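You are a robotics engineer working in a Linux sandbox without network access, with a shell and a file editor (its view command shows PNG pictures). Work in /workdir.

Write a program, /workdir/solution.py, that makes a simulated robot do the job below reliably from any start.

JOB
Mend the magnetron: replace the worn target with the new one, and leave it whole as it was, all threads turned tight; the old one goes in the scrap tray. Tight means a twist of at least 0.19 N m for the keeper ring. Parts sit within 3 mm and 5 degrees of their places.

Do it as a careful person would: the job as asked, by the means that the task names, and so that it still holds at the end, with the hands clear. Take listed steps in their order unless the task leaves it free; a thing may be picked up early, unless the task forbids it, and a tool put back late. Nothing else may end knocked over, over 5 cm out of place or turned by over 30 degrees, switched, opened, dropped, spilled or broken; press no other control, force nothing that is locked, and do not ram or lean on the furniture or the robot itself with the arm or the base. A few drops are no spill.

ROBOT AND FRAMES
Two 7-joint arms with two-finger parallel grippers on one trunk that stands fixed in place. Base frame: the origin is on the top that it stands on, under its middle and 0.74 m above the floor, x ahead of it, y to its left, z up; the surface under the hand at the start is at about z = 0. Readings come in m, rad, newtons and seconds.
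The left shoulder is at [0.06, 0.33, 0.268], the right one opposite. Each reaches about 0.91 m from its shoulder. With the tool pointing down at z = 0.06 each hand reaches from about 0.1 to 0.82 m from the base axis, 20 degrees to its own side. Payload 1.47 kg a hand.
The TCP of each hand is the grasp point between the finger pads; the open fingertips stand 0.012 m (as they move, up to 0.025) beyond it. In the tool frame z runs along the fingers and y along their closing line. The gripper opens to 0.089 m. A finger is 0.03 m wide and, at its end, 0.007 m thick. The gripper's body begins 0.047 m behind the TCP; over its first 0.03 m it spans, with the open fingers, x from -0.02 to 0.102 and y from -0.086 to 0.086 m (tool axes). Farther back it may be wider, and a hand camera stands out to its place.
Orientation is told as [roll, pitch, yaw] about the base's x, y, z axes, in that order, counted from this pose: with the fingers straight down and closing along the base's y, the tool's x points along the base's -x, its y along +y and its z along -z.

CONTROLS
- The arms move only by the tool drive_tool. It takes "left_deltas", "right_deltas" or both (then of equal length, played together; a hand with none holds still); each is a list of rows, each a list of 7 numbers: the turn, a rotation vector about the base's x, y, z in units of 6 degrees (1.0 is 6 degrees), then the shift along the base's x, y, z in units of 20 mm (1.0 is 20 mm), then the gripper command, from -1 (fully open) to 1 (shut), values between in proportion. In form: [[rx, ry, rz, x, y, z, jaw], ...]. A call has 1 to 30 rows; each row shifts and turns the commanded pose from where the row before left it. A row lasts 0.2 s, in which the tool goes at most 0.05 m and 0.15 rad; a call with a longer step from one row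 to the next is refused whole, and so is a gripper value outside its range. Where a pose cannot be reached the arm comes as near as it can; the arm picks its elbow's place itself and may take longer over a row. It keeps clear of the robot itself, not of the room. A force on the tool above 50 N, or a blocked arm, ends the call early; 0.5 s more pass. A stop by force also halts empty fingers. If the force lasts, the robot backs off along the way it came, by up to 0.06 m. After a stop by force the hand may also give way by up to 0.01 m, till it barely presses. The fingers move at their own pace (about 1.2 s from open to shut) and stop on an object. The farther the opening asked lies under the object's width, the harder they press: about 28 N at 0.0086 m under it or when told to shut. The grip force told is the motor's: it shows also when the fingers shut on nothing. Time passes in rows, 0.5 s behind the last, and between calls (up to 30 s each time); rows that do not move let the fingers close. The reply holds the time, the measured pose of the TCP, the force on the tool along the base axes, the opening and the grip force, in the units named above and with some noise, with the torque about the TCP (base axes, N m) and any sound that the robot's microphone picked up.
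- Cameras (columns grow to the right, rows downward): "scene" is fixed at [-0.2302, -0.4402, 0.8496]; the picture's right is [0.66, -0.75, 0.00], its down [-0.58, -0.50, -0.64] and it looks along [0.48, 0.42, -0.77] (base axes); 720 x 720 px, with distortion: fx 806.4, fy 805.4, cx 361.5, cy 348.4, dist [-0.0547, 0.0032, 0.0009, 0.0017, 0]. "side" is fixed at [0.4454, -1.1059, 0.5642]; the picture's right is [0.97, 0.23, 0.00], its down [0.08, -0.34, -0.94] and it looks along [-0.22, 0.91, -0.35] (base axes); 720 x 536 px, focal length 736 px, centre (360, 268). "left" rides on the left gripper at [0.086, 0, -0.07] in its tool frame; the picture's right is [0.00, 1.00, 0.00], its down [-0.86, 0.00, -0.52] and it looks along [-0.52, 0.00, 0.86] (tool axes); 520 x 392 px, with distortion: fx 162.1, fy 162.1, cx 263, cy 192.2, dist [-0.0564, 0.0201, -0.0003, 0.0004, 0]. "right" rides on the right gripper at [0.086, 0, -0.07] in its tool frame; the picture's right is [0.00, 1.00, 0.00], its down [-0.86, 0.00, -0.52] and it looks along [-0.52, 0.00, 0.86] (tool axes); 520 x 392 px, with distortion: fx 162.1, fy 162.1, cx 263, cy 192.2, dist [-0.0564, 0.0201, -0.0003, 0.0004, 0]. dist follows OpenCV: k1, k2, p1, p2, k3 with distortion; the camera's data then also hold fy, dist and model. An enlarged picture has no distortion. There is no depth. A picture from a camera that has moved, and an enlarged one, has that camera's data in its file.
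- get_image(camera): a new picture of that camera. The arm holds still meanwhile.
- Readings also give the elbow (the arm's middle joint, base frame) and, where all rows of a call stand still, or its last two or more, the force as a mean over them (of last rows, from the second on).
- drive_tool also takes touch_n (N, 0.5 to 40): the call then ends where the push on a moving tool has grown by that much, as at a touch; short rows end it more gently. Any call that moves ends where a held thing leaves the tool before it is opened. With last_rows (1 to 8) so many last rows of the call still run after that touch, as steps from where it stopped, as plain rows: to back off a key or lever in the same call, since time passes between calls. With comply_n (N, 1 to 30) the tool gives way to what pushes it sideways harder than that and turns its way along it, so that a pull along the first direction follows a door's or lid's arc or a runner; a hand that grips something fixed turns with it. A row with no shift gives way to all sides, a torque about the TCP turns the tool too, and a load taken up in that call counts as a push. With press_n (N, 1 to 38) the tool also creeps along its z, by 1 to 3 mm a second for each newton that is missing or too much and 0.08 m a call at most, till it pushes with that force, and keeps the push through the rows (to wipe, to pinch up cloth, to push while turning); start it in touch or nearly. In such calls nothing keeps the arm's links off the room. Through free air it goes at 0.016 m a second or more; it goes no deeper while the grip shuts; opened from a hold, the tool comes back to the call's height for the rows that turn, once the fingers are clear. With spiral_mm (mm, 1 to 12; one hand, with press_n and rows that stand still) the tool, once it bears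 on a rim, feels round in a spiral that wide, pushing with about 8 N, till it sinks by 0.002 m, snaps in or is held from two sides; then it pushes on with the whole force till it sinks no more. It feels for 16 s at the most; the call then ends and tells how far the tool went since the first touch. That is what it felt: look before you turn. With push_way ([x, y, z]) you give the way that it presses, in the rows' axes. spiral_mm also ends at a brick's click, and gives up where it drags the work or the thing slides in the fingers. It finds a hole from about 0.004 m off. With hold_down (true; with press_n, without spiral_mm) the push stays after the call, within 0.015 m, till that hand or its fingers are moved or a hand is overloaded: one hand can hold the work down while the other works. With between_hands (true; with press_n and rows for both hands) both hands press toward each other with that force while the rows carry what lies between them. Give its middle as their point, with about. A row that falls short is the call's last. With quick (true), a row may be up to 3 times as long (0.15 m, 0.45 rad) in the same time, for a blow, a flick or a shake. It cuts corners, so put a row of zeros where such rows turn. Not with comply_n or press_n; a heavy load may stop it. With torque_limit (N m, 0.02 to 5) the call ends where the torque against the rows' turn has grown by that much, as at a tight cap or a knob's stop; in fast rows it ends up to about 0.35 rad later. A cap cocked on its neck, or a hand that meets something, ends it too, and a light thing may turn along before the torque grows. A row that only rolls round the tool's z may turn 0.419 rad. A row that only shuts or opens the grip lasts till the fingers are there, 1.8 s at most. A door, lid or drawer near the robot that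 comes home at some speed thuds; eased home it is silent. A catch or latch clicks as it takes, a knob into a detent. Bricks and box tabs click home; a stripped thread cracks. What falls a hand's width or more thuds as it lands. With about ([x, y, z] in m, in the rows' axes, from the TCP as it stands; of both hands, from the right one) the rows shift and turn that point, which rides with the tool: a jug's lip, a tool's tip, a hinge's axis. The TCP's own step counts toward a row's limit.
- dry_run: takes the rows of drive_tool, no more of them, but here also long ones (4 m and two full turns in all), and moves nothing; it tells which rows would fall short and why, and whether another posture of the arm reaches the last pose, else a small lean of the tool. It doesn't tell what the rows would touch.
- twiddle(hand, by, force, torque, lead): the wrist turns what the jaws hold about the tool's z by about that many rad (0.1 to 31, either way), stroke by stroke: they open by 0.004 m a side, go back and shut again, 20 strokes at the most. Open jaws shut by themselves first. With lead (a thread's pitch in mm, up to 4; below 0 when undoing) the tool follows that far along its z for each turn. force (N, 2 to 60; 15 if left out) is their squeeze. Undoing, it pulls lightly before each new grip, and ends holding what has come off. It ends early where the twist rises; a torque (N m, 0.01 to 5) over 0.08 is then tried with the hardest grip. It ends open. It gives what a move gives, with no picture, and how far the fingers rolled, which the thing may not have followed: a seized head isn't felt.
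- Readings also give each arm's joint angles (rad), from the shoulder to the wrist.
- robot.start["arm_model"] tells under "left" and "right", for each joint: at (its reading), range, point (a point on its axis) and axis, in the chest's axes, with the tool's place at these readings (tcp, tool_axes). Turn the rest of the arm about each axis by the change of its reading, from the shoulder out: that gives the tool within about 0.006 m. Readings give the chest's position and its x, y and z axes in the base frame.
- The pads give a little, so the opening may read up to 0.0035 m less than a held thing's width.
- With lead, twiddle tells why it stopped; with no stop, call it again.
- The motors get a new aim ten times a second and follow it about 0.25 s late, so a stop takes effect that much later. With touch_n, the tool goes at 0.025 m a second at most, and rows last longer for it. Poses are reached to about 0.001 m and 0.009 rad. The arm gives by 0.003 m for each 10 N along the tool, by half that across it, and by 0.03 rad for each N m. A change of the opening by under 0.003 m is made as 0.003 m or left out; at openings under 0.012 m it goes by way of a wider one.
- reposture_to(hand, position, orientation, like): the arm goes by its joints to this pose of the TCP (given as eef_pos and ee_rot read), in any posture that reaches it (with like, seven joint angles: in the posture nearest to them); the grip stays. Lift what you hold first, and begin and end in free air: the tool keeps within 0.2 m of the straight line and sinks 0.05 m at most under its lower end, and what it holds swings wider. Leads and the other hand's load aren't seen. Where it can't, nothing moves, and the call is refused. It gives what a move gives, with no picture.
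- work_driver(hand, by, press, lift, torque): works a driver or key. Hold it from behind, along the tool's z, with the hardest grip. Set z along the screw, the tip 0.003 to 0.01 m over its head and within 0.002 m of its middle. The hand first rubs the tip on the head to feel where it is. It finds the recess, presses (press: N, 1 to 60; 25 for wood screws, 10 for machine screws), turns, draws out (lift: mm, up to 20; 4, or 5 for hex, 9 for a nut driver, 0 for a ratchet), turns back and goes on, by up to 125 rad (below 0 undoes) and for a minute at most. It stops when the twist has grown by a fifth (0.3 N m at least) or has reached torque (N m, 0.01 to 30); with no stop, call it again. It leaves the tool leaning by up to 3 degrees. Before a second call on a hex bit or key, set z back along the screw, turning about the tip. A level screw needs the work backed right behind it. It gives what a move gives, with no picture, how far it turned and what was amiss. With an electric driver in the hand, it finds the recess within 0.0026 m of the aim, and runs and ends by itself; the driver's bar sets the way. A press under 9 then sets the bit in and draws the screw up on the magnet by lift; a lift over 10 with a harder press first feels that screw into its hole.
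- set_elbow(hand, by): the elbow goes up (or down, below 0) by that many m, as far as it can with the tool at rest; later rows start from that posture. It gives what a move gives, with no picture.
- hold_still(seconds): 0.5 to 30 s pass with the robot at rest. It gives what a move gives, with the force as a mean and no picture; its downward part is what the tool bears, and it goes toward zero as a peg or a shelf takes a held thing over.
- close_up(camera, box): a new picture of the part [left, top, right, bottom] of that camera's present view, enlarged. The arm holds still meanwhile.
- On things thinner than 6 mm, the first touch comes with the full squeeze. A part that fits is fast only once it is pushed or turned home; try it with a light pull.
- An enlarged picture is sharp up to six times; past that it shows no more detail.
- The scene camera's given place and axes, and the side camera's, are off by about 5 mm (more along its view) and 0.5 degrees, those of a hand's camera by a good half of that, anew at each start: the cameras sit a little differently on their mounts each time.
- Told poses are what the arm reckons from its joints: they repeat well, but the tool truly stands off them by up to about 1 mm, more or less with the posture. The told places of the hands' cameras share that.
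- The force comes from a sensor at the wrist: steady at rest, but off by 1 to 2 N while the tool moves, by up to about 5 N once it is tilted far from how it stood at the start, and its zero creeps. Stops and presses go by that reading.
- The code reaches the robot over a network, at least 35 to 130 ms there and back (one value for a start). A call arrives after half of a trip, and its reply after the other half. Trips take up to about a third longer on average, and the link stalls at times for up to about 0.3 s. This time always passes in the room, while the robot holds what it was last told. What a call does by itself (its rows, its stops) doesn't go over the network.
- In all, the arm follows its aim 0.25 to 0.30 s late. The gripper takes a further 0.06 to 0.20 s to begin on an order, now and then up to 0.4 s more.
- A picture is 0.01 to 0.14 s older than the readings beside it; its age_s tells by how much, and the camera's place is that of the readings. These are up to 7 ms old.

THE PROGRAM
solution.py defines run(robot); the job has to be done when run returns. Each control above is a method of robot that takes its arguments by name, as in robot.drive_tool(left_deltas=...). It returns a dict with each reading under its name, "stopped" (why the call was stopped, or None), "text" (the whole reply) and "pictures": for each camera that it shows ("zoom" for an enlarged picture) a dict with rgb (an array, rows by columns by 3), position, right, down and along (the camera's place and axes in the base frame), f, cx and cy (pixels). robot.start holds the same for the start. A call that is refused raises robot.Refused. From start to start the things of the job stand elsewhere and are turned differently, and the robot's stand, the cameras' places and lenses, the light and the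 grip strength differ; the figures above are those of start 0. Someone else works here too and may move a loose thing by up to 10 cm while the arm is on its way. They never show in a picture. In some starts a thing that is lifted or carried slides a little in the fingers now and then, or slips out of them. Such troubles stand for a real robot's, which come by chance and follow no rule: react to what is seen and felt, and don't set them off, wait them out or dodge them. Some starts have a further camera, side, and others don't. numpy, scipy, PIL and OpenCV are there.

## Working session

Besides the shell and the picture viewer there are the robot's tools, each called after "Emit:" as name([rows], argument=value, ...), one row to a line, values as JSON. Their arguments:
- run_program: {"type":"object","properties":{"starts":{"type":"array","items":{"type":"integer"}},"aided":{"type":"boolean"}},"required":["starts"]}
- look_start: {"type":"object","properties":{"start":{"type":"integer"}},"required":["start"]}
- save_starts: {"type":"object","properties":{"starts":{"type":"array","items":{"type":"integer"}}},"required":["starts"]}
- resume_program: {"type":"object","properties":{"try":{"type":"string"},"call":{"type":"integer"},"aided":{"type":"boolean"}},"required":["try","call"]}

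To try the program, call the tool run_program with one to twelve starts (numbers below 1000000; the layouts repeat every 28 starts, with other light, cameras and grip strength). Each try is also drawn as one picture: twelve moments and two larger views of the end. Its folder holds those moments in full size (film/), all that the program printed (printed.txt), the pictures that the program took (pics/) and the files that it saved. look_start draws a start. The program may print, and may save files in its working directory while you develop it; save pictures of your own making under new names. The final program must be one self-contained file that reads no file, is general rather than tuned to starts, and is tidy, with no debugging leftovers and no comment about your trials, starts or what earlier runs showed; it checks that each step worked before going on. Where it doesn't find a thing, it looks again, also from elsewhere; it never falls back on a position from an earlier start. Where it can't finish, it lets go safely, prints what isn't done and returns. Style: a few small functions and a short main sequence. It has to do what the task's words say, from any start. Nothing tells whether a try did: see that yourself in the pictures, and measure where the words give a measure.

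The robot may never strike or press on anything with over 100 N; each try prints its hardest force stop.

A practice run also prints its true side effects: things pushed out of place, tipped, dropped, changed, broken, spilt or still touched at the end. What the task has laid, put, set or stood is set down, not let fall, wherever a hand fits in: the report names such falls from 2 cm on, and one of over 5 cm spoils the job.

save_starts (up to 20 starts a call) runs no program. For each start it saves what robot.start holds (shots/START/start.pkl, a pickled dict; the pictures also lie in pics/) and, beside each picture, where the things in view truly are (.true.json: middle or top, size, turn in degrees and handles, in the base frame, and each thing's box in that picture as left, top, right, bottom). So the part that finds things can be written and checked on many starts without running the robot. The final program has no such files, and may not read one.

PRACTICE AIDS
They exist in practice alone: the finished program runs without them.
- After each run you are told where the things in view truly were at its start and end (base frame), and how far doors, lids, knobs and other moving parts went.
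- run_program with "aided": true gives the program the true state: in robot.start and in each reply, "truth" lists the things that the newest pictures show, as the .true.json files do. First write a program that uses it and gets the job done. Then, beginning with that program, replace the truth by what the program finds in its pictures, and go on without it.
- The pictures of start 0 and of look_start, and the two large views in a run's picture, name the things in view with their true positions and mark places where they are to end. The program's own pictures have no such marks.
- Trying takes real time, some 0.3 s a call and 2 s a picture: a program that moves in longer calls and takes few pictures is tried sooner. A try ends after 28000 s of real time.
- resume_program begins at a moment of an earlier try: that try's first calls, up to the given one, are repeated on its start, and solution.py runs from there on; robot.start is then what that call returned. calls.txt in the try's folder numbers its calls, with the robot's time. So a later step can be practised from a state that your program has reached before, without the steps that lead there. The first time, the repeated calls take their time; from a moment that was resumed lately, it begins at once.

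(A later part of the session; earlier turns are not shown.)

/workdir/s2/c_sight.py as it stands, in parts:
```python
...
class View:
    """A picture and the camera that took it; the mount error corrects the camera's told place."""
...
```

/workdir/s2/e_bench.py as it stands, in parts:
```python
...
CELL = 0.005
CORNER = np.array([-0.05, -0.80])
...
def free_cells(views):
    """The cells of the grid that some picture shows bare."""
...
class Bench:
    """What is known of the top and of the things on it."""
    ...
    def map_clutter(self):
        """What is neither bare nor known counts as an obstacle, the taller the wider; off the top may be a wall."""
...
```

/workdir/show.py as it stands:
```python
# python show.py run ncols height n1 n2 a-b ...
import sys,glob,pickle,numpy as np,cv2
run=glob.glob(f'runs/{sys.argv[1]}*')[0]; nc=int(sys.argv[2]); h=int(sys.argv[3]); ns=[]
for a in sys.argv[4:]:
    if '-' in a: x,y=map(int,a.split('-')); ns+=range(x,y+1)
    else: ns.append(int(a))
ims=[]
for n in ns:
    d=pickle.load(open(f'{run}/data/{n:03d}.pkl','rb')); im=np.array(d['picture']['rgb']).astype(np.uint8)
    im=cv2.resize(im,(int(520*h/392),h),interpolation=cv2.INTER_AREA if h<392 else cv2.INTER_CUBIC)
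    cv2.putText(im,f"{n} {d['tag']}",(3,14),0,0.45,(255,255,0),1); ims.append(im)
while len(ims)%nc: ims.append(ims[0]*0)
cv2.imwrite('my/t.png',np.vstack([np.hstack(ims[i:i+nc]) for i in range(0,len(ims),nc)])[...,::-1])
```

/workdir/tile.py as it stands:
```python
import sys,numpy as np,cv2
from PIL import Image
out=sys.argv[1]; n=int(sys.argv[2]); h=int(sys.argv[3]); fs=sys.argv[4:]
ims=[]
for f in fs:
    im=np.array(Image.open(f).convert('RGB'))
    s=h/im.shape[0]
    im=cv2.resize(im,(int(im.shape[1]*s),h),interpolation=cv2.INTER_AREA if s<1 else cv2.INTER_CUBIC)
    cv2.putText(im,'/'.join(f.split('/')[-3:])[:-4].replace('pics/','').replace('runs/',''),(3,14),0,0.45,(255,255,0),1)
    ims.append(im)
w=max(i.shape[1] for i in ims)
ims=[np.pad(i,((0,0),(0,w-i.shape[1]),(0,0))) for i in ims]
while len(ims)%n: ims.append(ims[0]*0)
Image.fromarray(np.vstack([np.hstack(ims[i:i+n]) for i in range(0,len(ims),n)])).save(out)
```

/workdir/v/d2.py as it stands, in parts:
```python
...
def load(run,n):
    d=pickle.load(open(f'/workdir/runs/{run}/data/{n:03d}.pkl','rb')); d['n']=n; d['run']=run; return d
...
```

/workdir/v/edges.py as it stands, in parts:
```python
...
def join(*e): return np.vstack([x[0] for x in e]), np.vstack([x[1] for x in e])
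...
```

```bash
cd /workdir && grep -n -B6 -A3 'held up' runs/019_start4/log.txt | cut -c1-420 | sed -n 1,16p; echo; grep -n -i -B4 -A1 'force on\|stopped' runs/019_start16/log.txt | cut -c1-330 | sed -n 1,40p; cat v/benchmap.py; python - <<'EOF'
import pickle,numpy as np
for s in range(28):
    st=pickle.load(open(f'/workdir/shots/{s}/start.pkl','rb'))
    print(s, np.round(st['right_joint angles'],1), st['right_eef_pos'], np.round(st['left_joint angles'],1), st['left_eef_pos'])
EOF
```

```text
687-   #479 pic 68
688-   #481 671.8 drive 12 p=[0.2103, -0.1443, 0.1851] r=[0.002, 0.002, 1.174] F=[-0.2, -0.3, 0.1] T=[0.04, -0.03, 0.0] w=0.0889 g=0.1  
689-chose cost 0.00 strain 0.01 of 143 at [ 0.21   -0.1443  0.1853] yaw 1.18 lean [0. 0. 0.]
690-   #482 pic 69
691-measure shutter: [209.9 -186.8 101.9] tilt 1.9 turn 90.1 s=0.60 d=(-0.2 -0.9 -4.1) | true [0.21, -0.145, 0.116] z[0.099, 0.133] yaw -90.0 tilt 2
692-   #483 673.5 drive 5 p=[0.2103, -0.1753, 0.1756] r=[0.002, 0.0, 1.176] F=[0.1, -0.2, 0.4] T=[0.02, 0.03, -0.01] w=0.0889 g=0.1  left hand out of reach, approached as far as the arm can: row 4 (row 4: the arm would meet the other arm; short by 0.011 m and 0.0 rad)
693:!! press_on Mishap the arm was held up
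694-== empty_hand
695-== press_on shutter
696-== press_on shutter > fit
--
731-   #507 pic 73
732-   #509 704.7 drive 12 p=[0.2101, -0.1438, 0.1848] r=[0.002, 0.0, 1.18] F=[0.3, -0.6, 0.1] T=[0.08, 0.06, -0.01] w=0.0885 g=0.0  
733-chose cost 0.00 strain 0.01 of 143 at [ 0.21   -0.1443  0.1853] yaw 1.18 lean [0. 0. 0.]
734-   #510 pic 74
735-measure shutter: [210.1 -186.8 102.4] tilt 2.1 turn 90.1 s=0.59 d=(0.0 -0.9 -3.6) | true [0.21, -0.145, 0.116] z[0.099, 0.133] yaw -90.0 tilt 2

302-   #249 154.4 drive 30 p=[0.529, 0.2393, 0.3058] r=[0.004, 0.0, 2.084] F=[0.5, 0.2, 0.2] T=[-0.03, 0.07, 0.0] w=0.0888 g=0.1  head pan, tilt: [-0.237, 1.204]
303-   #250 156.1 drive 5 p=[0.5579, 0.2962, 0.3055] r=[-0.024, 0.004, 2.182] F=[-10.1, -5.8, 1.1] T=[0.39, -0.73, 0.01] w=0.0881 g=0.1  head pan, tilt: [-0.237, 1.204]
304-chose cost 1.39 strain 0.02 of 143 at [0.56   0.3    0.1262] yaw 2.19 lean [0. 0. 0.]
305-   #251 pic 24
306:   #253 158.0 drive 15 p=[0.5446, 0.2749, 0.2989] r=[-0.079, 0.066, 2.452] F=[-0.2, 0.5, -2.0] T=[-0.1, 0.01, 0.0] w=0.0888 g=0.1  head pan, tilt: [-0.237, 1.204] | stopped in row 6 (left hand): the force on the tool passed its limit at 61 N (the readings are from after the stop); the commanded pose is now the measured one
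307-!! examine Mishap the arm was held up
import sys,pickle,re,numpy as np,cv2
sys.path.insert(0,'/workdir')
ns={}
exec(''.join(open(f'/workdir/s2/{n}').read() for n in ['a_head.py','b_shapes.py','c_sight.py','d_things.py','e_bench.py']),ns)
globals().update(ns)
ims=[]
for run in sys.argv[1:]:
    b=pickle.load(open(f'/workdir/runs/{run}/bench.pkl','rb'))
    im=np.zeros(b['free'].shape+(3,),np.uint8); im[b['free']]=(200,140,60); c=b['clutter']
    im[...,2]=np.where(c>0,60+c/0.27*195,im[...,2])
    im=cv2.resize(im,None,fx=4,fy=4,interpolation=cv2.INTER_NEAREST)
    def px(p): q=(np.array(p[:2])-CORNER)/CELL*4+2; return int(q[1]),int(q[0])
    for n,(p,a) in b['frames'].items(): cv2.circle(im,px(p),6,(255,255,255),1)
    for l in open(f'/workdir/runs/{run}/log.txt'):
        m=re.match(r'measure ([a-z ]+): \[(\S+) (\S+) (\S+)\].* s=(\S+)',l)
        if m and float(m[5])>0.55 and abs(float(m[4]))<3: cv2.circle(im,px((float(m[2])/1000,float(m[3])/1000)),20,(0,255,0),1)
    cv2.circle(im,px((0.06,0.33)),8,(0,255,255),-1)
    ims.append(im[::-1,::-1])
cv2.imwrite('/workdir/my/bm.png',np.vstack(ims))
0 [ 1.1 -0.7 -0.4  2.2 -0.3  1.6 -2.4] [0.3258, -0.2169, 0.371] [ 1.1 -0.4 -0.4  2.1 -0.2  1.4 -2.4] [0.3683, 0.1344, 0.3376]
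1 [ 1.4 -0.6 -0.8  2.1 -0.4  1.5 -2.4] [0.4145, -0.205, 0.3228] [ 0.7 -0.3 -0.   2.  -0.   1.4 -2.5] [0.3811, 0.0899, 0.3465]
2 [ 1.1 -0.6 -0.4  2.1 -0.2  1.6 -2.4] [0.3473, -0.1804, 0.3644] [ 1.5 -0.3 -0.9  2.1 -0.2  1.3 -2.5] [0.441, 0.1435, 0.2888]
3 [ 1.1 -0.5 -0.4  2.  -0.2  1.6 -2.4] [0.36, -0.1542, 0.386] [ 0.7 -0.3 -0.3  2.1 -0.1  1.3 -2.7] [0.4258, 0.1821, 0.2928]
4 [-1.1 -0.4  0.5  2.1  0.2  1.4  2.5] [0.397, -0.5039, 0.3255] [ 0.5  0.1  0.1  1.6 -0.   1.4 -2.5] [0.4622, 0.0245, 0.3292]
5 [ 0.8 -0.1  0.1  1.7  0.   1.5 -2.2] [0.3186, 0.032, 0.3747] [-0.9 -0.4  0.3  2.   0.1  1.5  2.4] [0.3522, 0.5349, 0.3657]
6 [ 0.5  0.2  0.2  1.6 -0.   1.4 -2.4] [0.4629, 0.003, 0.3075] [-0.8 -0.4  0.2  2.1  0.1  1.4  2.5] [0.3766, 0.5186, 0.3215]
7 [-1.2 -0.4  0.6  2.1  0.2  1.4  2.5] [0.4044, -0.4968, 0.3069] [ 0.7  0.   0.1  1.6 -0.   1.5 -2.3] [0.3915, -0.0161, 0.3786]
8 [ 1.1 -0.5 -0.4  2.1 -0.2  1.5 -2.4] [0.3567, -0.1617, 0.3473] [ 1.1 -0.4 -0.4  2.1 -0.2  1.4 -2.4] [0.3679, 0.1347, 0.3264]
9 [ 0.5  0.2  0.2  1.5 -0.   1.5 -2.4] [0.4631, -0.0009, 0.3647] [-0.9 -0.3  0.2  1.9  0.1  1.5  2.5] [0.3761, 0.542, 0.3825]
10 [ 1.1 -0.7 -0.4  2.2 -0.3  1.7 -2.4] [0.3237, -0.2208, 0.3785] [ 0.8 -0.3 -0.2  1.9 -0.   1.5 -2.5] [0.3806, 0.0917, 0.3769]
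11 [-1.  -0.6  0.8  2.2  0.4  1.4  2.7] [0.4206, -0.3286, 0.3025] [ 0.4  0.1  0.3  1.5 -0.   1.5 -2.5] [0.4616, 0.0299, 0.369]
12 [ 0.8  0.1  0.1  1.6 -0.   1.5 -2.3] [0.3886, 0.0477, 0.3628] [-0.7 -0.4  0.2  2.1  0.1  1.4  2.6] [0.3819, 0.5145, 0.3312]
13 [ 0.6  0.2  0.2  1.5 -0.   1.5 -2.4] [0.4627, 0.0084, 0.3531] [-0.9 -0.3  0.2  2.1  0.1  1.4  2.5] [0.3765, 0.5471, 0.3326]
14 [ 0.5  0.2  0.2  1.5 -0.   1.5 -2.4] [0.4624, 0.0077, 0.3475] [-0.9 -0.4  0.3  2.   0.1  1.5  2.5] [0.3733, 0.5298, 0.3798]
15 [ 0.8  0.2  0.1  1.4 -0.   1.6 -2.2] [0.3849, 0.0728, 0.3766] [-1.  -0.6  0.6  2.2  0.3  1.5  2.6] [0.3786, 0.397, 0.3332]
16 [-0.9 -0.7  0.3  2.2  0.2  1.6  2.6] [0.3383, -0.4281, 0.3681] [ 0.6  0.2  0.1  1.4 -0.   1.6 -2.4] [0.4633, -0.01, 0.3686]
17 [ 0.6  0.2  0.1  1.5 -0.   1.5 -2.4] [0.4623, 0.0162, 0.3457] [-1.2 -0.4  0.6  2.1  0.2  1.4  2.5] [0.4136, 0.4888, 0.3208]
18 [-1.2 -0.3  0.8  2.   0.2  1.4  2.7] [0.4545, -0.4398, 0.3099] [ 0.8 -0.1  0.2  1.7  0.   1.5 -2.2] [0.3173, -0.0453, 0.3719]
19 [ 0.8  0.1  0.1  1.7 -0.   1.3 -2.3] [0.386, 0.0606, 0.3013] [-0.8 -0.4  0.3  2.   0.1  1.5  2.6] [0.3918, 0.4997, 0.36]
20 [ 0.8  0.2  0.1  1.5 -0.   1.5 -2.2] [0.3846, 0.0769, 0.3476] [-1.1 -0.5  0.5  2.1  0.2  1.5  2.5] [0.3865, 0.4838, 0.3562]
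21 [ 1.4 -0.6 -0.8  2.2 -0.4  1.4 -2.4] [0.4146, -0.2047, 0.2885] [ 0.5 -0.   0.1  1.6 -0.   1.5 -2.6] [0.4565, 0.0763, 0.3818]
22 [ 0.8  0.1  0.1  1.6 -0.   1.5 -2.2] [0.3851, 0.0722, 0.3413] [-1.1 -0.4  0.4  2.1  0.2  1.4  2.4] [0.3747, 0.5202, 0.3343]
23 [ 1.6 -0.8 -1.   2.1 -0.6  1.5 -2.3] [0.4372, -0.2336, 0.2897] [ 0.8 -0.3 -0.2  2.  -0.   1.4 -2.5] [0.3823, 0.0847, 0.3316]
24 [ 1.3 -0.6 -0.8  2.2 -0.4  1.5 -2.4] [0.4031, -0.2277, 0.3211] [ 0.9 -0.4 -0.3  2.2 -0.1  1.3 -2.5] [0.3673, 0.1357, 0.3088]
25 [ 0.8  0.1  0.1  1.7 -0.   1.3 -2.3] [0.3864, 0.0641, 0.3024] [-0.8 -0.6  0.4  2.1  0.2  1.6  2.7] [0.3734, 0.4068, 0.3816]
26 [ 0.8 -0.2 -0.1  2.1 -0.   1.3 -2.5] [0.3834, -0.0804, 0.2901] [ 1.4 -0.8 -0.8  2.2 -0.5  1.6 -2.3] [0.3901, 0.2486, 0.3196]
27 [ 1.2 -0.8 -0.7  2.3 -0.5  1.5 -2.4] [0.3761, -0.2705, 0.3041] [ 0.6 -0.2  0.1  1.9  0.   1.4 -2.5] [0.3868, 0.0591, 0.3335]
```

```bash
cd /workdir && cat > v/hull.py <<'EOF'
import sys,pickle,re,numpy as np,cv2
ns={}
exec(''.join(open(f'/workdir/s2/{n}').read() for n in ['a_head.py','b_shapes.py','c_sight.py','d_things.py','e_bench.py']),ns)
globals().update(ns)
ims=[]
for run in sys.argv[1:]:
    views=[View(pickle.load(open(f'/workdir/runs/{run}/data/{k:03d}.pkl','rb'))['picture']) for k in (1,2,3,4)]
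    b=Bench(); b.free=free_cells(views); b.map_clutter()
    im=np.zeros(b.free.shape+(3,),np.uint8); im[b.free]=(200,140,60); c=b.clutter
    im[...,2]=np.where(c>0,60+np.minimum(c,.27)/0.27*195,im[...,2]); im[c>.5]=(90,90,90)
    im=cv2.resize(im,None,fx=2,fy=2,interpolation=cv2.INTER_NEAREST)
    for x in (0.5,0.6): r=int((x-CORNER[0])/CELL*2); im[r,::3]=255
    im=im[::-1,::-1].copy(); cv2.putText(im,run,(5,290),0,0.5,(255,255,255))
    ims.append(im)
while len(ims)%2: ims.append(0*ims[0])
cv2.imwrite('/workdir/my/bm.png',np.vstack([np.hstack(ims[k:k+2]) for k in range(0,len(ims),2)]))
EOF
python v/hull.py 019_start16 019_start4 019_start15 019_start12 018_start0 018_start6; python show.py 019_start16 3 330 1 2 24
```

```text
(no output)
```

View /workdir/my/bm.png

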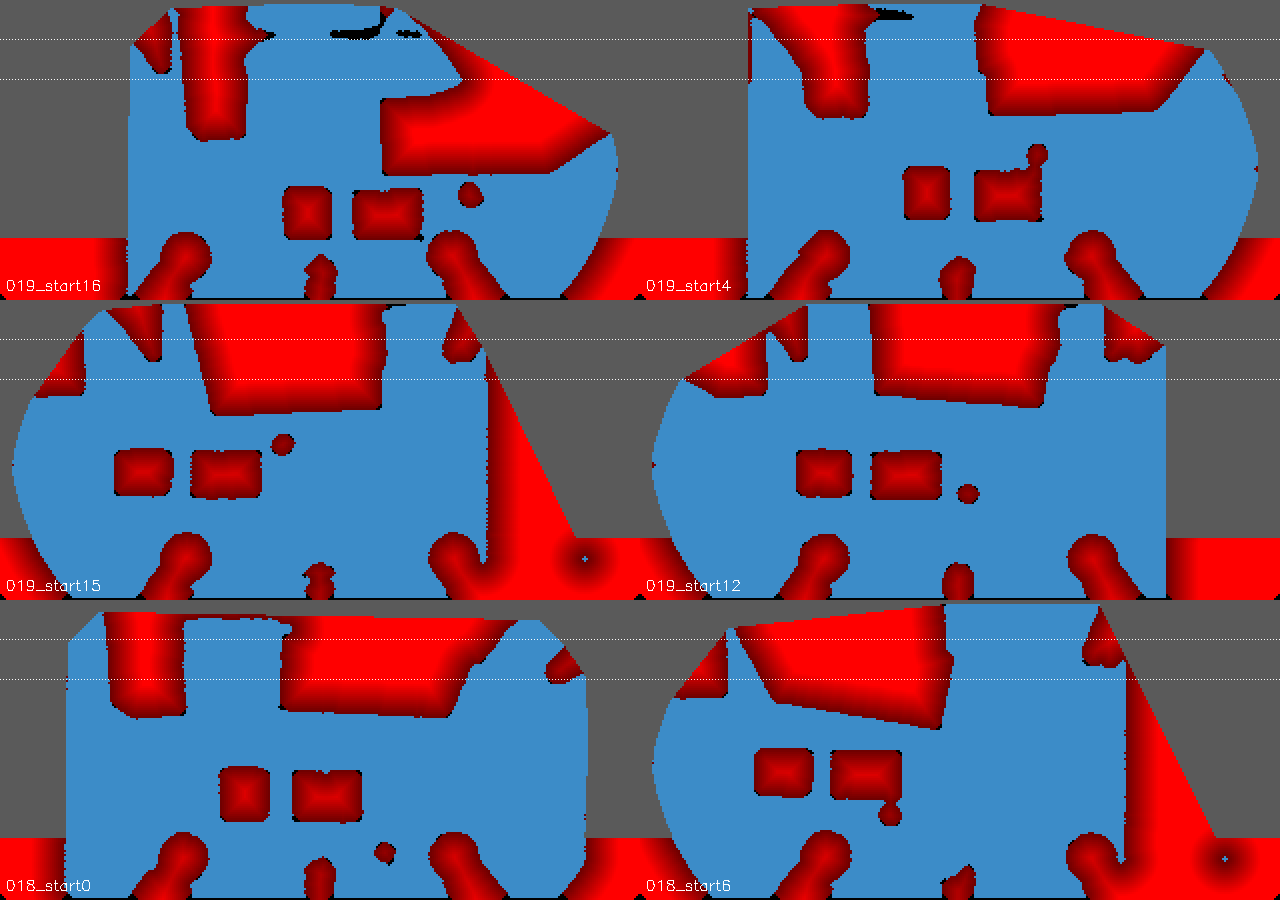

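View /workdir/my/t.png

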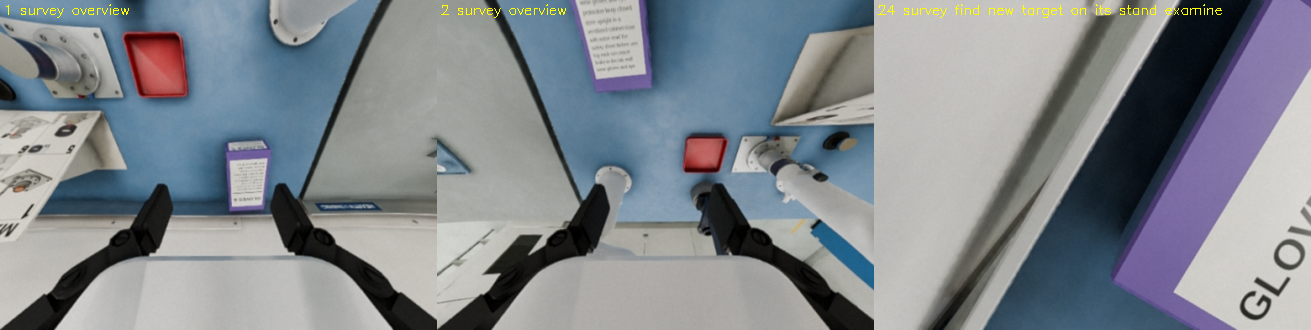

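```bash
cd /workdir && for s in 4 13; do echo "--- $s"; n=$(grep -n 'does not sit' runs/019_start$s/log.txt | head -1 | cut -d: -f1); sed -n "$((n-42)),$((n+14))p" runs/019_start$s/log.txt | cut -c1-250 | sed 's/head pan.*//' | grep -v '^==.*>.*>.*>'; done
```

```text
--- 4
measure scrap tray: [218.3 79.7 0.3] tilt 0.0 turn 9.7 s=0.36 d=(-0.5 -3.4 0.3) | true [0.215, 0.08, 0.013] z[0.0, 0.025] yaw -90.0 tilt 0
measure scrap tray: [219.8 67.5 2.8] tilt 0.0 turn 9.7 s=0.29 d=(0.9 4.5 2.8) | true [0.215, 0.08, 0.013] z[0.0, 0.025] yaw -90.0 tilt 0
measure scrap tray: [219.5 71.9 -2.6] tilt 0.0 turn 70.1 s=0.25 d=(0.7 -1.1 -2.6) | true [0.215, 0.08, 0.013] z[0.0, 0.025] yaw -90.0 tilt 0
measure scrap tray: [207.1 80.4 -2.1] tilt 0.0 turn 80.7 s=0.32 d=(5.8 -5.1 -2.1) | true [0.215, 0.08, 0.013] z[0.0, 0.025] yaw -90.0 tilt 0
-> examine [216.6 77.5 0.3] tilt 0.0 turn 0.1 mount [ 2.5  1.2 -4.  -1.   3.1  1.3]
== empty_hand
== fit new target
== fit new target > pick
== fit new target > pick > approach
   #242 351.1 drive 16 p=[0.3093, -0.1966, 0.0769] r=[0.0, -0.002, 2.102] F=[0.0, -0.5, 0.0] T=[0.06, 0.01, -0.01] w=0.0484 g=0.0  
   #243 352.0 set_e  p=[0.3095, -0.1962, 0.0771] r=[0.0, -0.001, 2.094] F=[-0.1, -0.2, 0.3] T=[0.04, 0.01, 0.0] w=0.0484 g=0.1 hand=left by=0.3 left hand out of reach, approached as far as the arm can: row 1
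chose cost 0.03 strain 0.00 of 1448 at [ 0.3092 -0.196   0.047 ] yaw 2.09 lean [0. 0. 0.] [3.665 0.    0.   ]
   #244 pic 36
measure new target: [309.2 -196.1 26.2] tilt 0.0 turn 0.0 s=0.88 d=(-0.1 -0.1 0.6) | true [0.309, -0.196, 0.029] z[0.026, 0.032] yaw -99.0 tilt 0
== fit new target > pick > close_on
   #245 352.9 drive 1 p=[0.3094, -0.1962, 0.0769] r=[0.0, -0.001, 2.094] F=[0.1, -0.3, 0.0] T=[0.06, 0.02, 0.0] w=0.0484 g=0.1  
   #246 355.1 drive 8 p=[0.3098, -0.196, 0.0473] r=[0.0, -0.001, 2.094] F=[0.1, -0.1, 0.2] T=[0.0, 0.02, 0.01] w=0.0484 g=0.1 touch_n=4 
   #247 356.7 drive 2 p=[0.3095, -0.1964, 0.0477] r=[0.0, -0.001, 2.094] F=[0.1, -0.4, 0.2] T=[0.07, 0.04, 0.0] w=0.0378 g=26.9  
   #248 358.1 drive 4 p=[0.3093, -0.1964, 0.0633] r=[0.0, -0.001, 2.094] F=[0.0, -0.2, -0.2] T=[0.03, 0.01, -0.01] w=0.0378 g=27.1  
== fit new target > pick > check_hold
   #249 pic 37
measure new target: [308.6 -196.4 41.7] tilt 0.0 turn 0.0 s=0.77 d=(-0.4 -0.3 -0.1) | true [0.309, -0.196, 0.045] z[0.041, 0.048] yaw -99.0 tilt 0
== fit new target > put
   #251 360.8 drive 9 p=[0.211, -0.12, 0.0989] r=[0.0, -0.001, 2.094] F=[0.2, -0.6, -0.2] T=[0.09, 0.02, 0.0] w=0.0378 g=26.9  
chose cost 0.00 strain 0.00 of 31 at [ 0.2108 -0.1205  0.0861] yaw 2.10 lean [-0. -0. -0.]
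== fit new target > put > check_hold
   #252 pic 38
measure new target: [210.3 -119.7 77.2] tilt 0.0 turn -0.0 s=0.83 d=(0.1 0.3 -0.1) | true [0.211, -0.119, 0.08] z[0.077, 0.083] yaw -99.0 tilt 0
   #253 361.7 drive 1 p=[0.2104, -0.1212, 0.0988] r=[0.0, -0.001, 2.094] F=[0.3, -0.1, -0.5] T=[0.02, 0.04, 0.0] w=0.0378 g=26.8  
   #254 362.7 drive 2 p=[0.2105, -0.1211, 0.0987] r=[0.0, -0.001, 2.094] F=[0.0, -0.4, -0.6] T=[0.05, 0.01, 0.0] w=0.0378 g=26.4  
   #255 365.2 drive 9 p=[0.2109, -0.121, 0.0859] r=[0.0, -0.001, 2.094] F=[0.1, -0.5, 0.5] T=[0.05, 0.03, 0.01] w=0.0378 g=26.7 touch_n=4 stopped in row 9 (left hand): the force on the tool changed by as much as was asked; the commanded pose now lies
== fit new target > put > release [210.0 -120.6 60.0] tilt 0.0 turn 0.1
   #256 366.6 drive 2 p=[0.2109, -0.121, 0.0859] r=[0.0, -0.001, 2.094] F=[0.0, -0.6, 0.0] T=[0.08, 0.02, 0.0] w=0.0484 g=0.0  
   #257 368.0 drive 4 p=[0.2112, -0.1207, 0.1164] r=[0.0, -0.001, 2.094] F=[-0.1, -0.3, -0.1] T=[0.04, -0.01, 0.0] w=0.0484 g=0.1  
== fit new target > confirm_seated
   #259 370.7 drive 6 p=[0.2096, -0.1208, 0.1338] r=[0.001, -0.001, 2.599] F=[0.1, -0.3, -0.1] T=[0.04, 0.03, -0.01] w=0.0885 g=0.1  
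chose cost 0.00 strain 0.01 of 143 at [ 0.21   -0.1206  0.1334] yaw 2.59 lean [0. 0. 0.]
   #260 pic 39
   #262 373.9 drive 12 p=[0.2097, -0.1208, 0.1334] r=[0.0, 0.0, 1.194] F=[0.0, -0.5, 0.0] T=[0.07, 0.01, 0.0] w=0.0885 g=0.1  
chose cost 0.00 strain 0.01 of 143 at [ 0.21   -0.1206  0.1334] yaw 1.19 lean [0. 0. 0.]
   #263 pic 40
measure new target: [209.8 -120.8 60.8] tilt 2.4 turn 0.1 s=0.57 d=(-0.2 -0.3 -0.5) | true [0.21, -0.12, 0.063] z[0.06, 0.066] yaw -100.0 tilt 0
!! confirm_seated Mishap it does not sit in its place
!! fit Mishap it does not sit in its place
== empty_hand
== fit new target
== fit new target > pick
== fit new target > pick > approach
   #265 377.1 drive 6 p=[0.2097, -0.1216, 0.1157] r=[0.0, 0.0, 1.751] F=[0.0, -0.6, -0.3] T=[0.08, -0.01, -0.01] w=0.0484 g=0.1  
chose cost 0.81 strain 0.00 of 1062 at [ 0.2098 -0.121   0.0857] yaw 1.75 lean [ 0. -0. -0.] [3.316 0.    0.   ]
   #266 pic 41
measure new target: [209.9 -121.1 60.7] tilt 2.5 turn 0.1 s=0.68 d=(0.1 -0.3 -0.1) | true [0.21, -0.12, 0.063] z[0.06, 0.066] yaw -100.0 tilt 0
== fit new target > pick > close_on
   #267 378.0 drive 1 p=[0.2103, -0.1215, 0.1155] r=[0.031, 0.0, 1.747] F=[0.0, -0.4, 0.2] T=[0.06, 0.0, -0.01] w=0.0484 g=0.1  
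   #268 379.0 drive 2 p=[0.2106, -0.1214, 0.1154] r=[0.031, 0.0, 1.749] F=[0.3, -0.6, 0.2] T=[0.08, 0.05, -0.02] w=0.0484 g=0.0  
   #269 381.2 drive 8 p=[0.2105, -0.1207, 0.0861] r=[0.031, 0.0, 1.749] F=[0.5, -0.2, 0.1] T=[0.03, 0.09, 0.0] w=0.0484 g=0.1 touch_n=4 
   #270 382.8 drive 2 p=[0.211, -0.1212, 0.0865] r=[0.03, 0.0, 1.749] F=[0.2, -0.2, 0.5] T=[0.03, 0.04, 0.0] w=0.0378 g=27.9  
--- 13
-> examine [265.7 329.2 0.5] tilt 1.3 turn 0.1 mount [ 3.1  1.7  1.9  4.2  2.5 -3.8]
== empty_hand
== fit new target
== fit new target > pick
== fit new target > pick > approach
   #257 380.8 drive 20 p=[0.1266, 0.0419, 0.0777] r=[-0.003, -0.002, 1.744] F=[0.2, 0.3, 0.5] T=[-0.05, 0.01, 0.01] w=0.0489 g=0.1  
   #258 381.7 set_e  p=[0.1267, 0.0421, 0.0777] r=[-0.003, -0.002, 1.745] F=[0.0, 0.2, 0.7] T=[-0.03, -0.02, 0.02] w=0.0489 g=0.0 hand=left by=0.3 left hand out of reach, approached as far as the arm can: row 1
chose cost 0.03 strain 0.00 of 1801 at [0.1265 0.0424 0.0477] yaw 1.75 lean [ 0.  0. -0.] [3.316 0.    0.   ]
   #259 pic 36
measure new target: [126.6 43.0 25.5] tilt 0.0 turn 0.0 s=0.86 d=(0.2 0.7 -0.7) | true [0.127, 0.042, 0.029] z[0.026, 0.032] yaw -73.0 tilt 0
== fit new target > pick > close_on
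   #260 382.6 drive 1 p=[0.1267, 0.043, 0.0775] r=[-0.003, -0.002, 1.745] F=[0.0, 0.2, 0.3] T=[-0.03, -0.02, 0.02] w=0.0489 g=0.0  
   #261 384.8 drive 8 p=[0.1264, 0.043, 0.0469] r=[-0.003, -0.002, 1.745] F=[0.2, 0.5, 0.3] T=[-0.08, 0.02, 0.01] w=0.0489 g=0.0 touch_n=4 
   #262 386.9 drive 2 p=[0.1264, 0.0428, 0.0472] r=[-0.003, -0.002, 1.745] F=[0.2, 0.3, 0.5] T=[-0.04, 0.02, 0.02] w=0.0375 g=26.7  
   #263 388.5 drive 5 p=[0.1275, 0.0434, 0.0633] r=[-0.003, -0.002, 1.745] F=[-0.1, 0.3, 0.1] T=[-0.04, -0.03, 0.02] w=0.0375 g=26.8  
== fit new target > pick > check_hold
   #264 pic 37
measure new target: [127.7 43.6 41.6] tilt 0.0 turn 0.0 s=0.73 d=(-0.0 -0.0 -0.0) | true [0.128, 0.043, 0.045] z[0.042, 0.048] yaw -73.0 tilt 0
== fit new target > put
   #266 391.4 drive 10 p=[0.26, 0.1299, 0.0988] r=[-0.003, -0.002, 1.745] F=[0.4, 0.4, 0.2] T=[-0.07, 0.04, 0.02] w=0.0375 g=26.9  
chose cost 0.00 strain 0.01 of 29 at [0.2595 0.1297 0.0862] yaw 1.75 lean [ 0. -0. -0.]
== fit new target > put > check_hold
   #267 pic 38
measure new target: [259.9 130.4 77.1] tilt 0.0 turn 0.0 s=0.70 d=(-0.2 0.3 0.1) | true [0.26, 0.13, 0.081] z[0.078, 0.084] yaw -73.0 tilt 0
   #268 392.3 drive 1 p=[0.2598, 0.1298, 0.0988] r=[-0.003, -0.002, 1.745] F=[0.3, 0.5, -0.1] T=[-0.07, 0.03, 0.02] w=0.0375 g=26.9  
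   #269 393.2 drive 2 p=[0.2599, 0.1287, 0.0997] r=[-0.003, -0.002, 1.745] F=[-0.1, 0.5, -0.1] T=[-0.07, -0.02, 0.02] w=0.0375 g=26.7  
   #270 394.2 drive 2 p=[0.2599, 0.1288, 0.0997] r=[-0.003, -0.002, 1.745] F=[0.4, 0.4, 0.0] T=[-0.06, 0.05, 0.02] w=0.0375 g=26.7  
   #271 395.2 drive 2 p=[0.2599, 0.1298, 0.0996] r=[-0.003, -0.002, 1.745] F=[0.5, 0.4, 0.0] T=[-0.06, 0.05, 0.01] w=0.0375 g=27.1  
   #272 396.1 drive 2 p=[0.2599, 0.1298, 0.0995] r=[-0.003, -0.002, 1.745] F=[0.2, 0.4, 0.3] T=[-0.06, 0.01, 0.02] w=0.0375 g=27.5  
   #273 398.6 drive 9 p=[0.2599, 0.1295, 0.086] r=[-0.003, -0.002, 1.745] F=[-0.5, 0.5, 0.9] T=[-0.07, -0.01, 0.02] w=0.0375 g=27.0 touch_n=4 stopped in row 9 (left hand): the force on the tool changed by as much as was asked; the commanded pose now 
== fit new target > put > release [259.7 129.9 60.0] tilt 0.0 turn 0.2
   #274 399.8 drive 2 p=[0.2599, 0.1295, 0.086] r=[-0.003, -0.002, 1.745] F=[-0.3, 0.5, 0.2] T=[-0.07, -0.06, 0.02] w=0.0491 g=0.0  
   #275 401.2 drive 4 p=[0.2599, 0.1295, 0.116] r=[-0.003, -0.002, 1.745] F=[-0.1, 0.5, -0.1] T=[-0.07, -0.03, 0.02] w=0.0491 g=0.1  
== fit new target > confirm_seated
   #277 403.0 drive 3 p=[0.2593, 0.1297, 0.1331] r=[0.0, 0.005, 1.656] F=[-0.2, 0.1, 0.0] T=[-0.01, -0.05, 0.02] w=0.0888 g=0.1  
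chose cost 0.00 strain 0.01 of 143 at [0.2597 0.1299 0.1334] yaw 1.66 lean [ 0.  0. -0.]
   #278 pic 39
   #280 406.1 drive 12 p=[0.2601, 0.1294, 0.1476] r=[-0.002, 0.004, 3.053] F=[-0.2, 0.4, 0.2] T=[-0.06, -0.05, 0.01] w=0.0888 g=0.1  
   #281 407.1 set_e  p=[0.2601, 0.1302, 0.1479] r=[-0.002, 0.004, 3.053] F=[0.2, 0.4, 0.7] T=[-0.05, 0.01, 0.02] w=0.0888 g=0.0 hand=left by=0.3 left hand out of reach, approached as far as the arm can: row 1
chose cost 0.09 strain 0.01 of 143 at [0.2597 0.1299 0.1334] yaw 3.06 lean [0. 0. 0.]
   #282 pic 40
measure new target: [259.3 130.2 59.4] tilt 2.7 turn 0.2 s=0.57 d=(-0.4 0.4 -1.9) | true [0.26, 0.13, 0.063] z[0.06, 0.066] yaw -73.0 tilt 0
!! confirm_seated Mishap it does not sit in its place
!! fit Mishap it does not sit in its place
== empty_hand
== fit new target
== fit new target > pick
== fit new target > pick > approach
   #284 412.0 drive 15 p=[0.2595, 0.1303, 0.1152] r=[-0.004, -0.002, 1.225] F=[0.0, 0.3, 0.5] T=[-0.05, -0.02, 0.01] w=0.0489 g=0.2  
chose cost 1.11 strain 0.02 of 748 at [0.2592 0.1301 0.0856] yaw 1.23 lean [0. 0. 0.] [2.793 0.    0.   ]
   #285 pic 41
measure new target: [259.5 130.5 59.5] tilt 0.7 turn 0.2 s=0.71 d=(0.2 0.3 0.0) | true [0.26, 0.13, 0.063] z[0.06, 0.066] yaw -73.0 tilt 0
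== fit new target > pick > close_on
   #286 412.9 drive 1 p=[0.2598, 0.1302, 0.1153] r=[0.005, 0.002, 1.225] F=[0.1, -0.1, 0.2] T=[0.01, 0.0, 0.01] w=0.0489 g=0.1  
   #287 415.1 drive 8 p=[0.2602, 0.1303, 0.0852] r=[0.005, 0.0, 1.225] F=[0.1, 0.2, 0.2] T=[-0.03, -0.01, 0.02] w=0.0489 g=0.0 touch_n=4 
   #288 416.6 drive 2 p=[0.2604, 0.1301, 0.0856] r=[0.005, 0.002, 1.227] F=[0.4, 0.2, 0.9] T=[-0.01, 0.02, 0.02] w=0.0381 g=27.3  
   #289 418.0 drive 4 p=[0.26, 0.1303, 0.1004] r=[0.005, 0.002, 1.227] F=[-0.1, 0.3, -0.1] T=[-0.05, -0.03, 0.01] w=0.0381 g=27.3  
```

```bash
cd /workdir && for r in runs/018_start* runs/019_start*; do echo -n "$(basename $r): "; awk '/^== /{tag=$0} /^measure/ && tag ~ /confirm_seated$/ {for(i=1;i<=NF;i++) if($i ~ /^s=/) printf "%s:%s ", substr($2,1,4), substr($i,3)}' $r/log.txt; echo; done; python show.py 019_start4 2 480 39 40; cp my/t.png my/t1.png; python show.py 019_start13 2 480 39 40; python tile.py my/t2.png 1 480 my/t1.png my/t.png
```

```text
018_start0: new:0.62 new:0.90 keep:0.80 keep:0.84 grou:0.75 grou:0.75 chim:0.77 shut:0.59 shut:0.62 shut:0.70 shut:0.69 
018_start1: new:0.74 new:0.62 keep:0.82 keep:0.85 grou:0.76 grou:0.76 chim:0.83 shut:0.69 shut:0.67 
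018_start11: 
018_start16: 
018_start2: new:0.71 keep:0.65 keep:0.66 grou:0.75 grou:0.71 chim:0.71 shut:0.59 shut:0.56 shut:0.61 shut:0.63 shut:0.62 shut:0.61 shut:0.66 shut:0.68 shut:0.61 
018_start21: 
018_start23: 
018_start3: new:0.65 new:0.68 keep:0.82 keep:0.79 grou:0.74 grou:0.81 chim:0.78 shut:0.60 shut:0.71 shut:0.66 
018_start5: new:0.65 keep:0.79 keep:0.76 grou:0.74 grou:0.76 chim:0.75 shut:0.64 shut:0.58 shut:0.65 shut:0.60 shut:0.65 shut:0.59 shut:0.70 
018_start6: new:0.65 keep:0.83 keep:0.79 grou:0.77 grou:0.78 chim:0.76 shut:0.64 shut:0.61 shut:0.61 shut:0.60 shut:0.59 shut:0.61 
018_start8: new:0.64 keep:0.71 keep:0.70 grou:0.71 grou:0.72 chim:0.72 shut:0.64 shut:0.64 shut:0.64 shut:0.58 
018_start9: new:0.68 new:0.78 keep:0.84 keep:0.81 grou:0.74 grou:0.72 chim:0.74 shut:0.56 shut:0.59 shut:0.60 shut:0.68 
019_start10: new:0.74 keep:0.63 keep:0.76 grou:0.80 grou:0.57 chim:0.65 shut:0.62 shut:0.61 
019_start11: new:0.57 keep:0.67 keep:0.65 grou:0.75 grou:0.73 chim:0.60 shut:0.51 shut:0.56 
019_start12: new:0.59 keep:0.82 keep:0.79 grou:0.82 grou:0.81 chim:0.79 shut:0.70 shut:0.70 
019_start13: new:0.57 new:0.59 keep:0.69 keep:0.73 grou:0.78 grou:0.74 chim:0.74 shut:0.58 shut:0.65 
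019_start14: new:0.70 keep:0.84 keep:0.59 grou:0.81 grou:0.74 chim:0.72 shut:0.68 shut:0.70 
019_start15: new:0.71 keep:0.82 keep:0.72 grou:0.80 grou:0.76 chim:0.78 shut:0.67 shut:0.69 
019_start16: 
019_start17: new:0.74 keep:0.86 keep:0.79 grou:0.78 grou:0.79 chim:0.79 shut:0.64 shut:0.69 
019_start18: new:0.60 keep:0.80 keep:0.82 grou:0.77 grou:0.77 chim:0.77 shut:0.60 shut:0.59 
019_start21: new:0.70 keep:0.81 keep:0.82 grou:0.79 grou:0.79 chim:0.75 shut:0.60 shut:0.60 
019_start23: new:0.55 keep:0.63 keep:0.72 grou:0.76 grou:0.79 chim:0.72 shut:0.59 shut:0.57 
019_start4: new:0.57 new:0.71 keep:0.59 keep:0.72 grou:0.81 grou:0.71 chim:0.60 shut:0.60 shut:0.59 shut:0.61 shut:0.63 shut:0.58 shut:0.57 shut:0.64 
```

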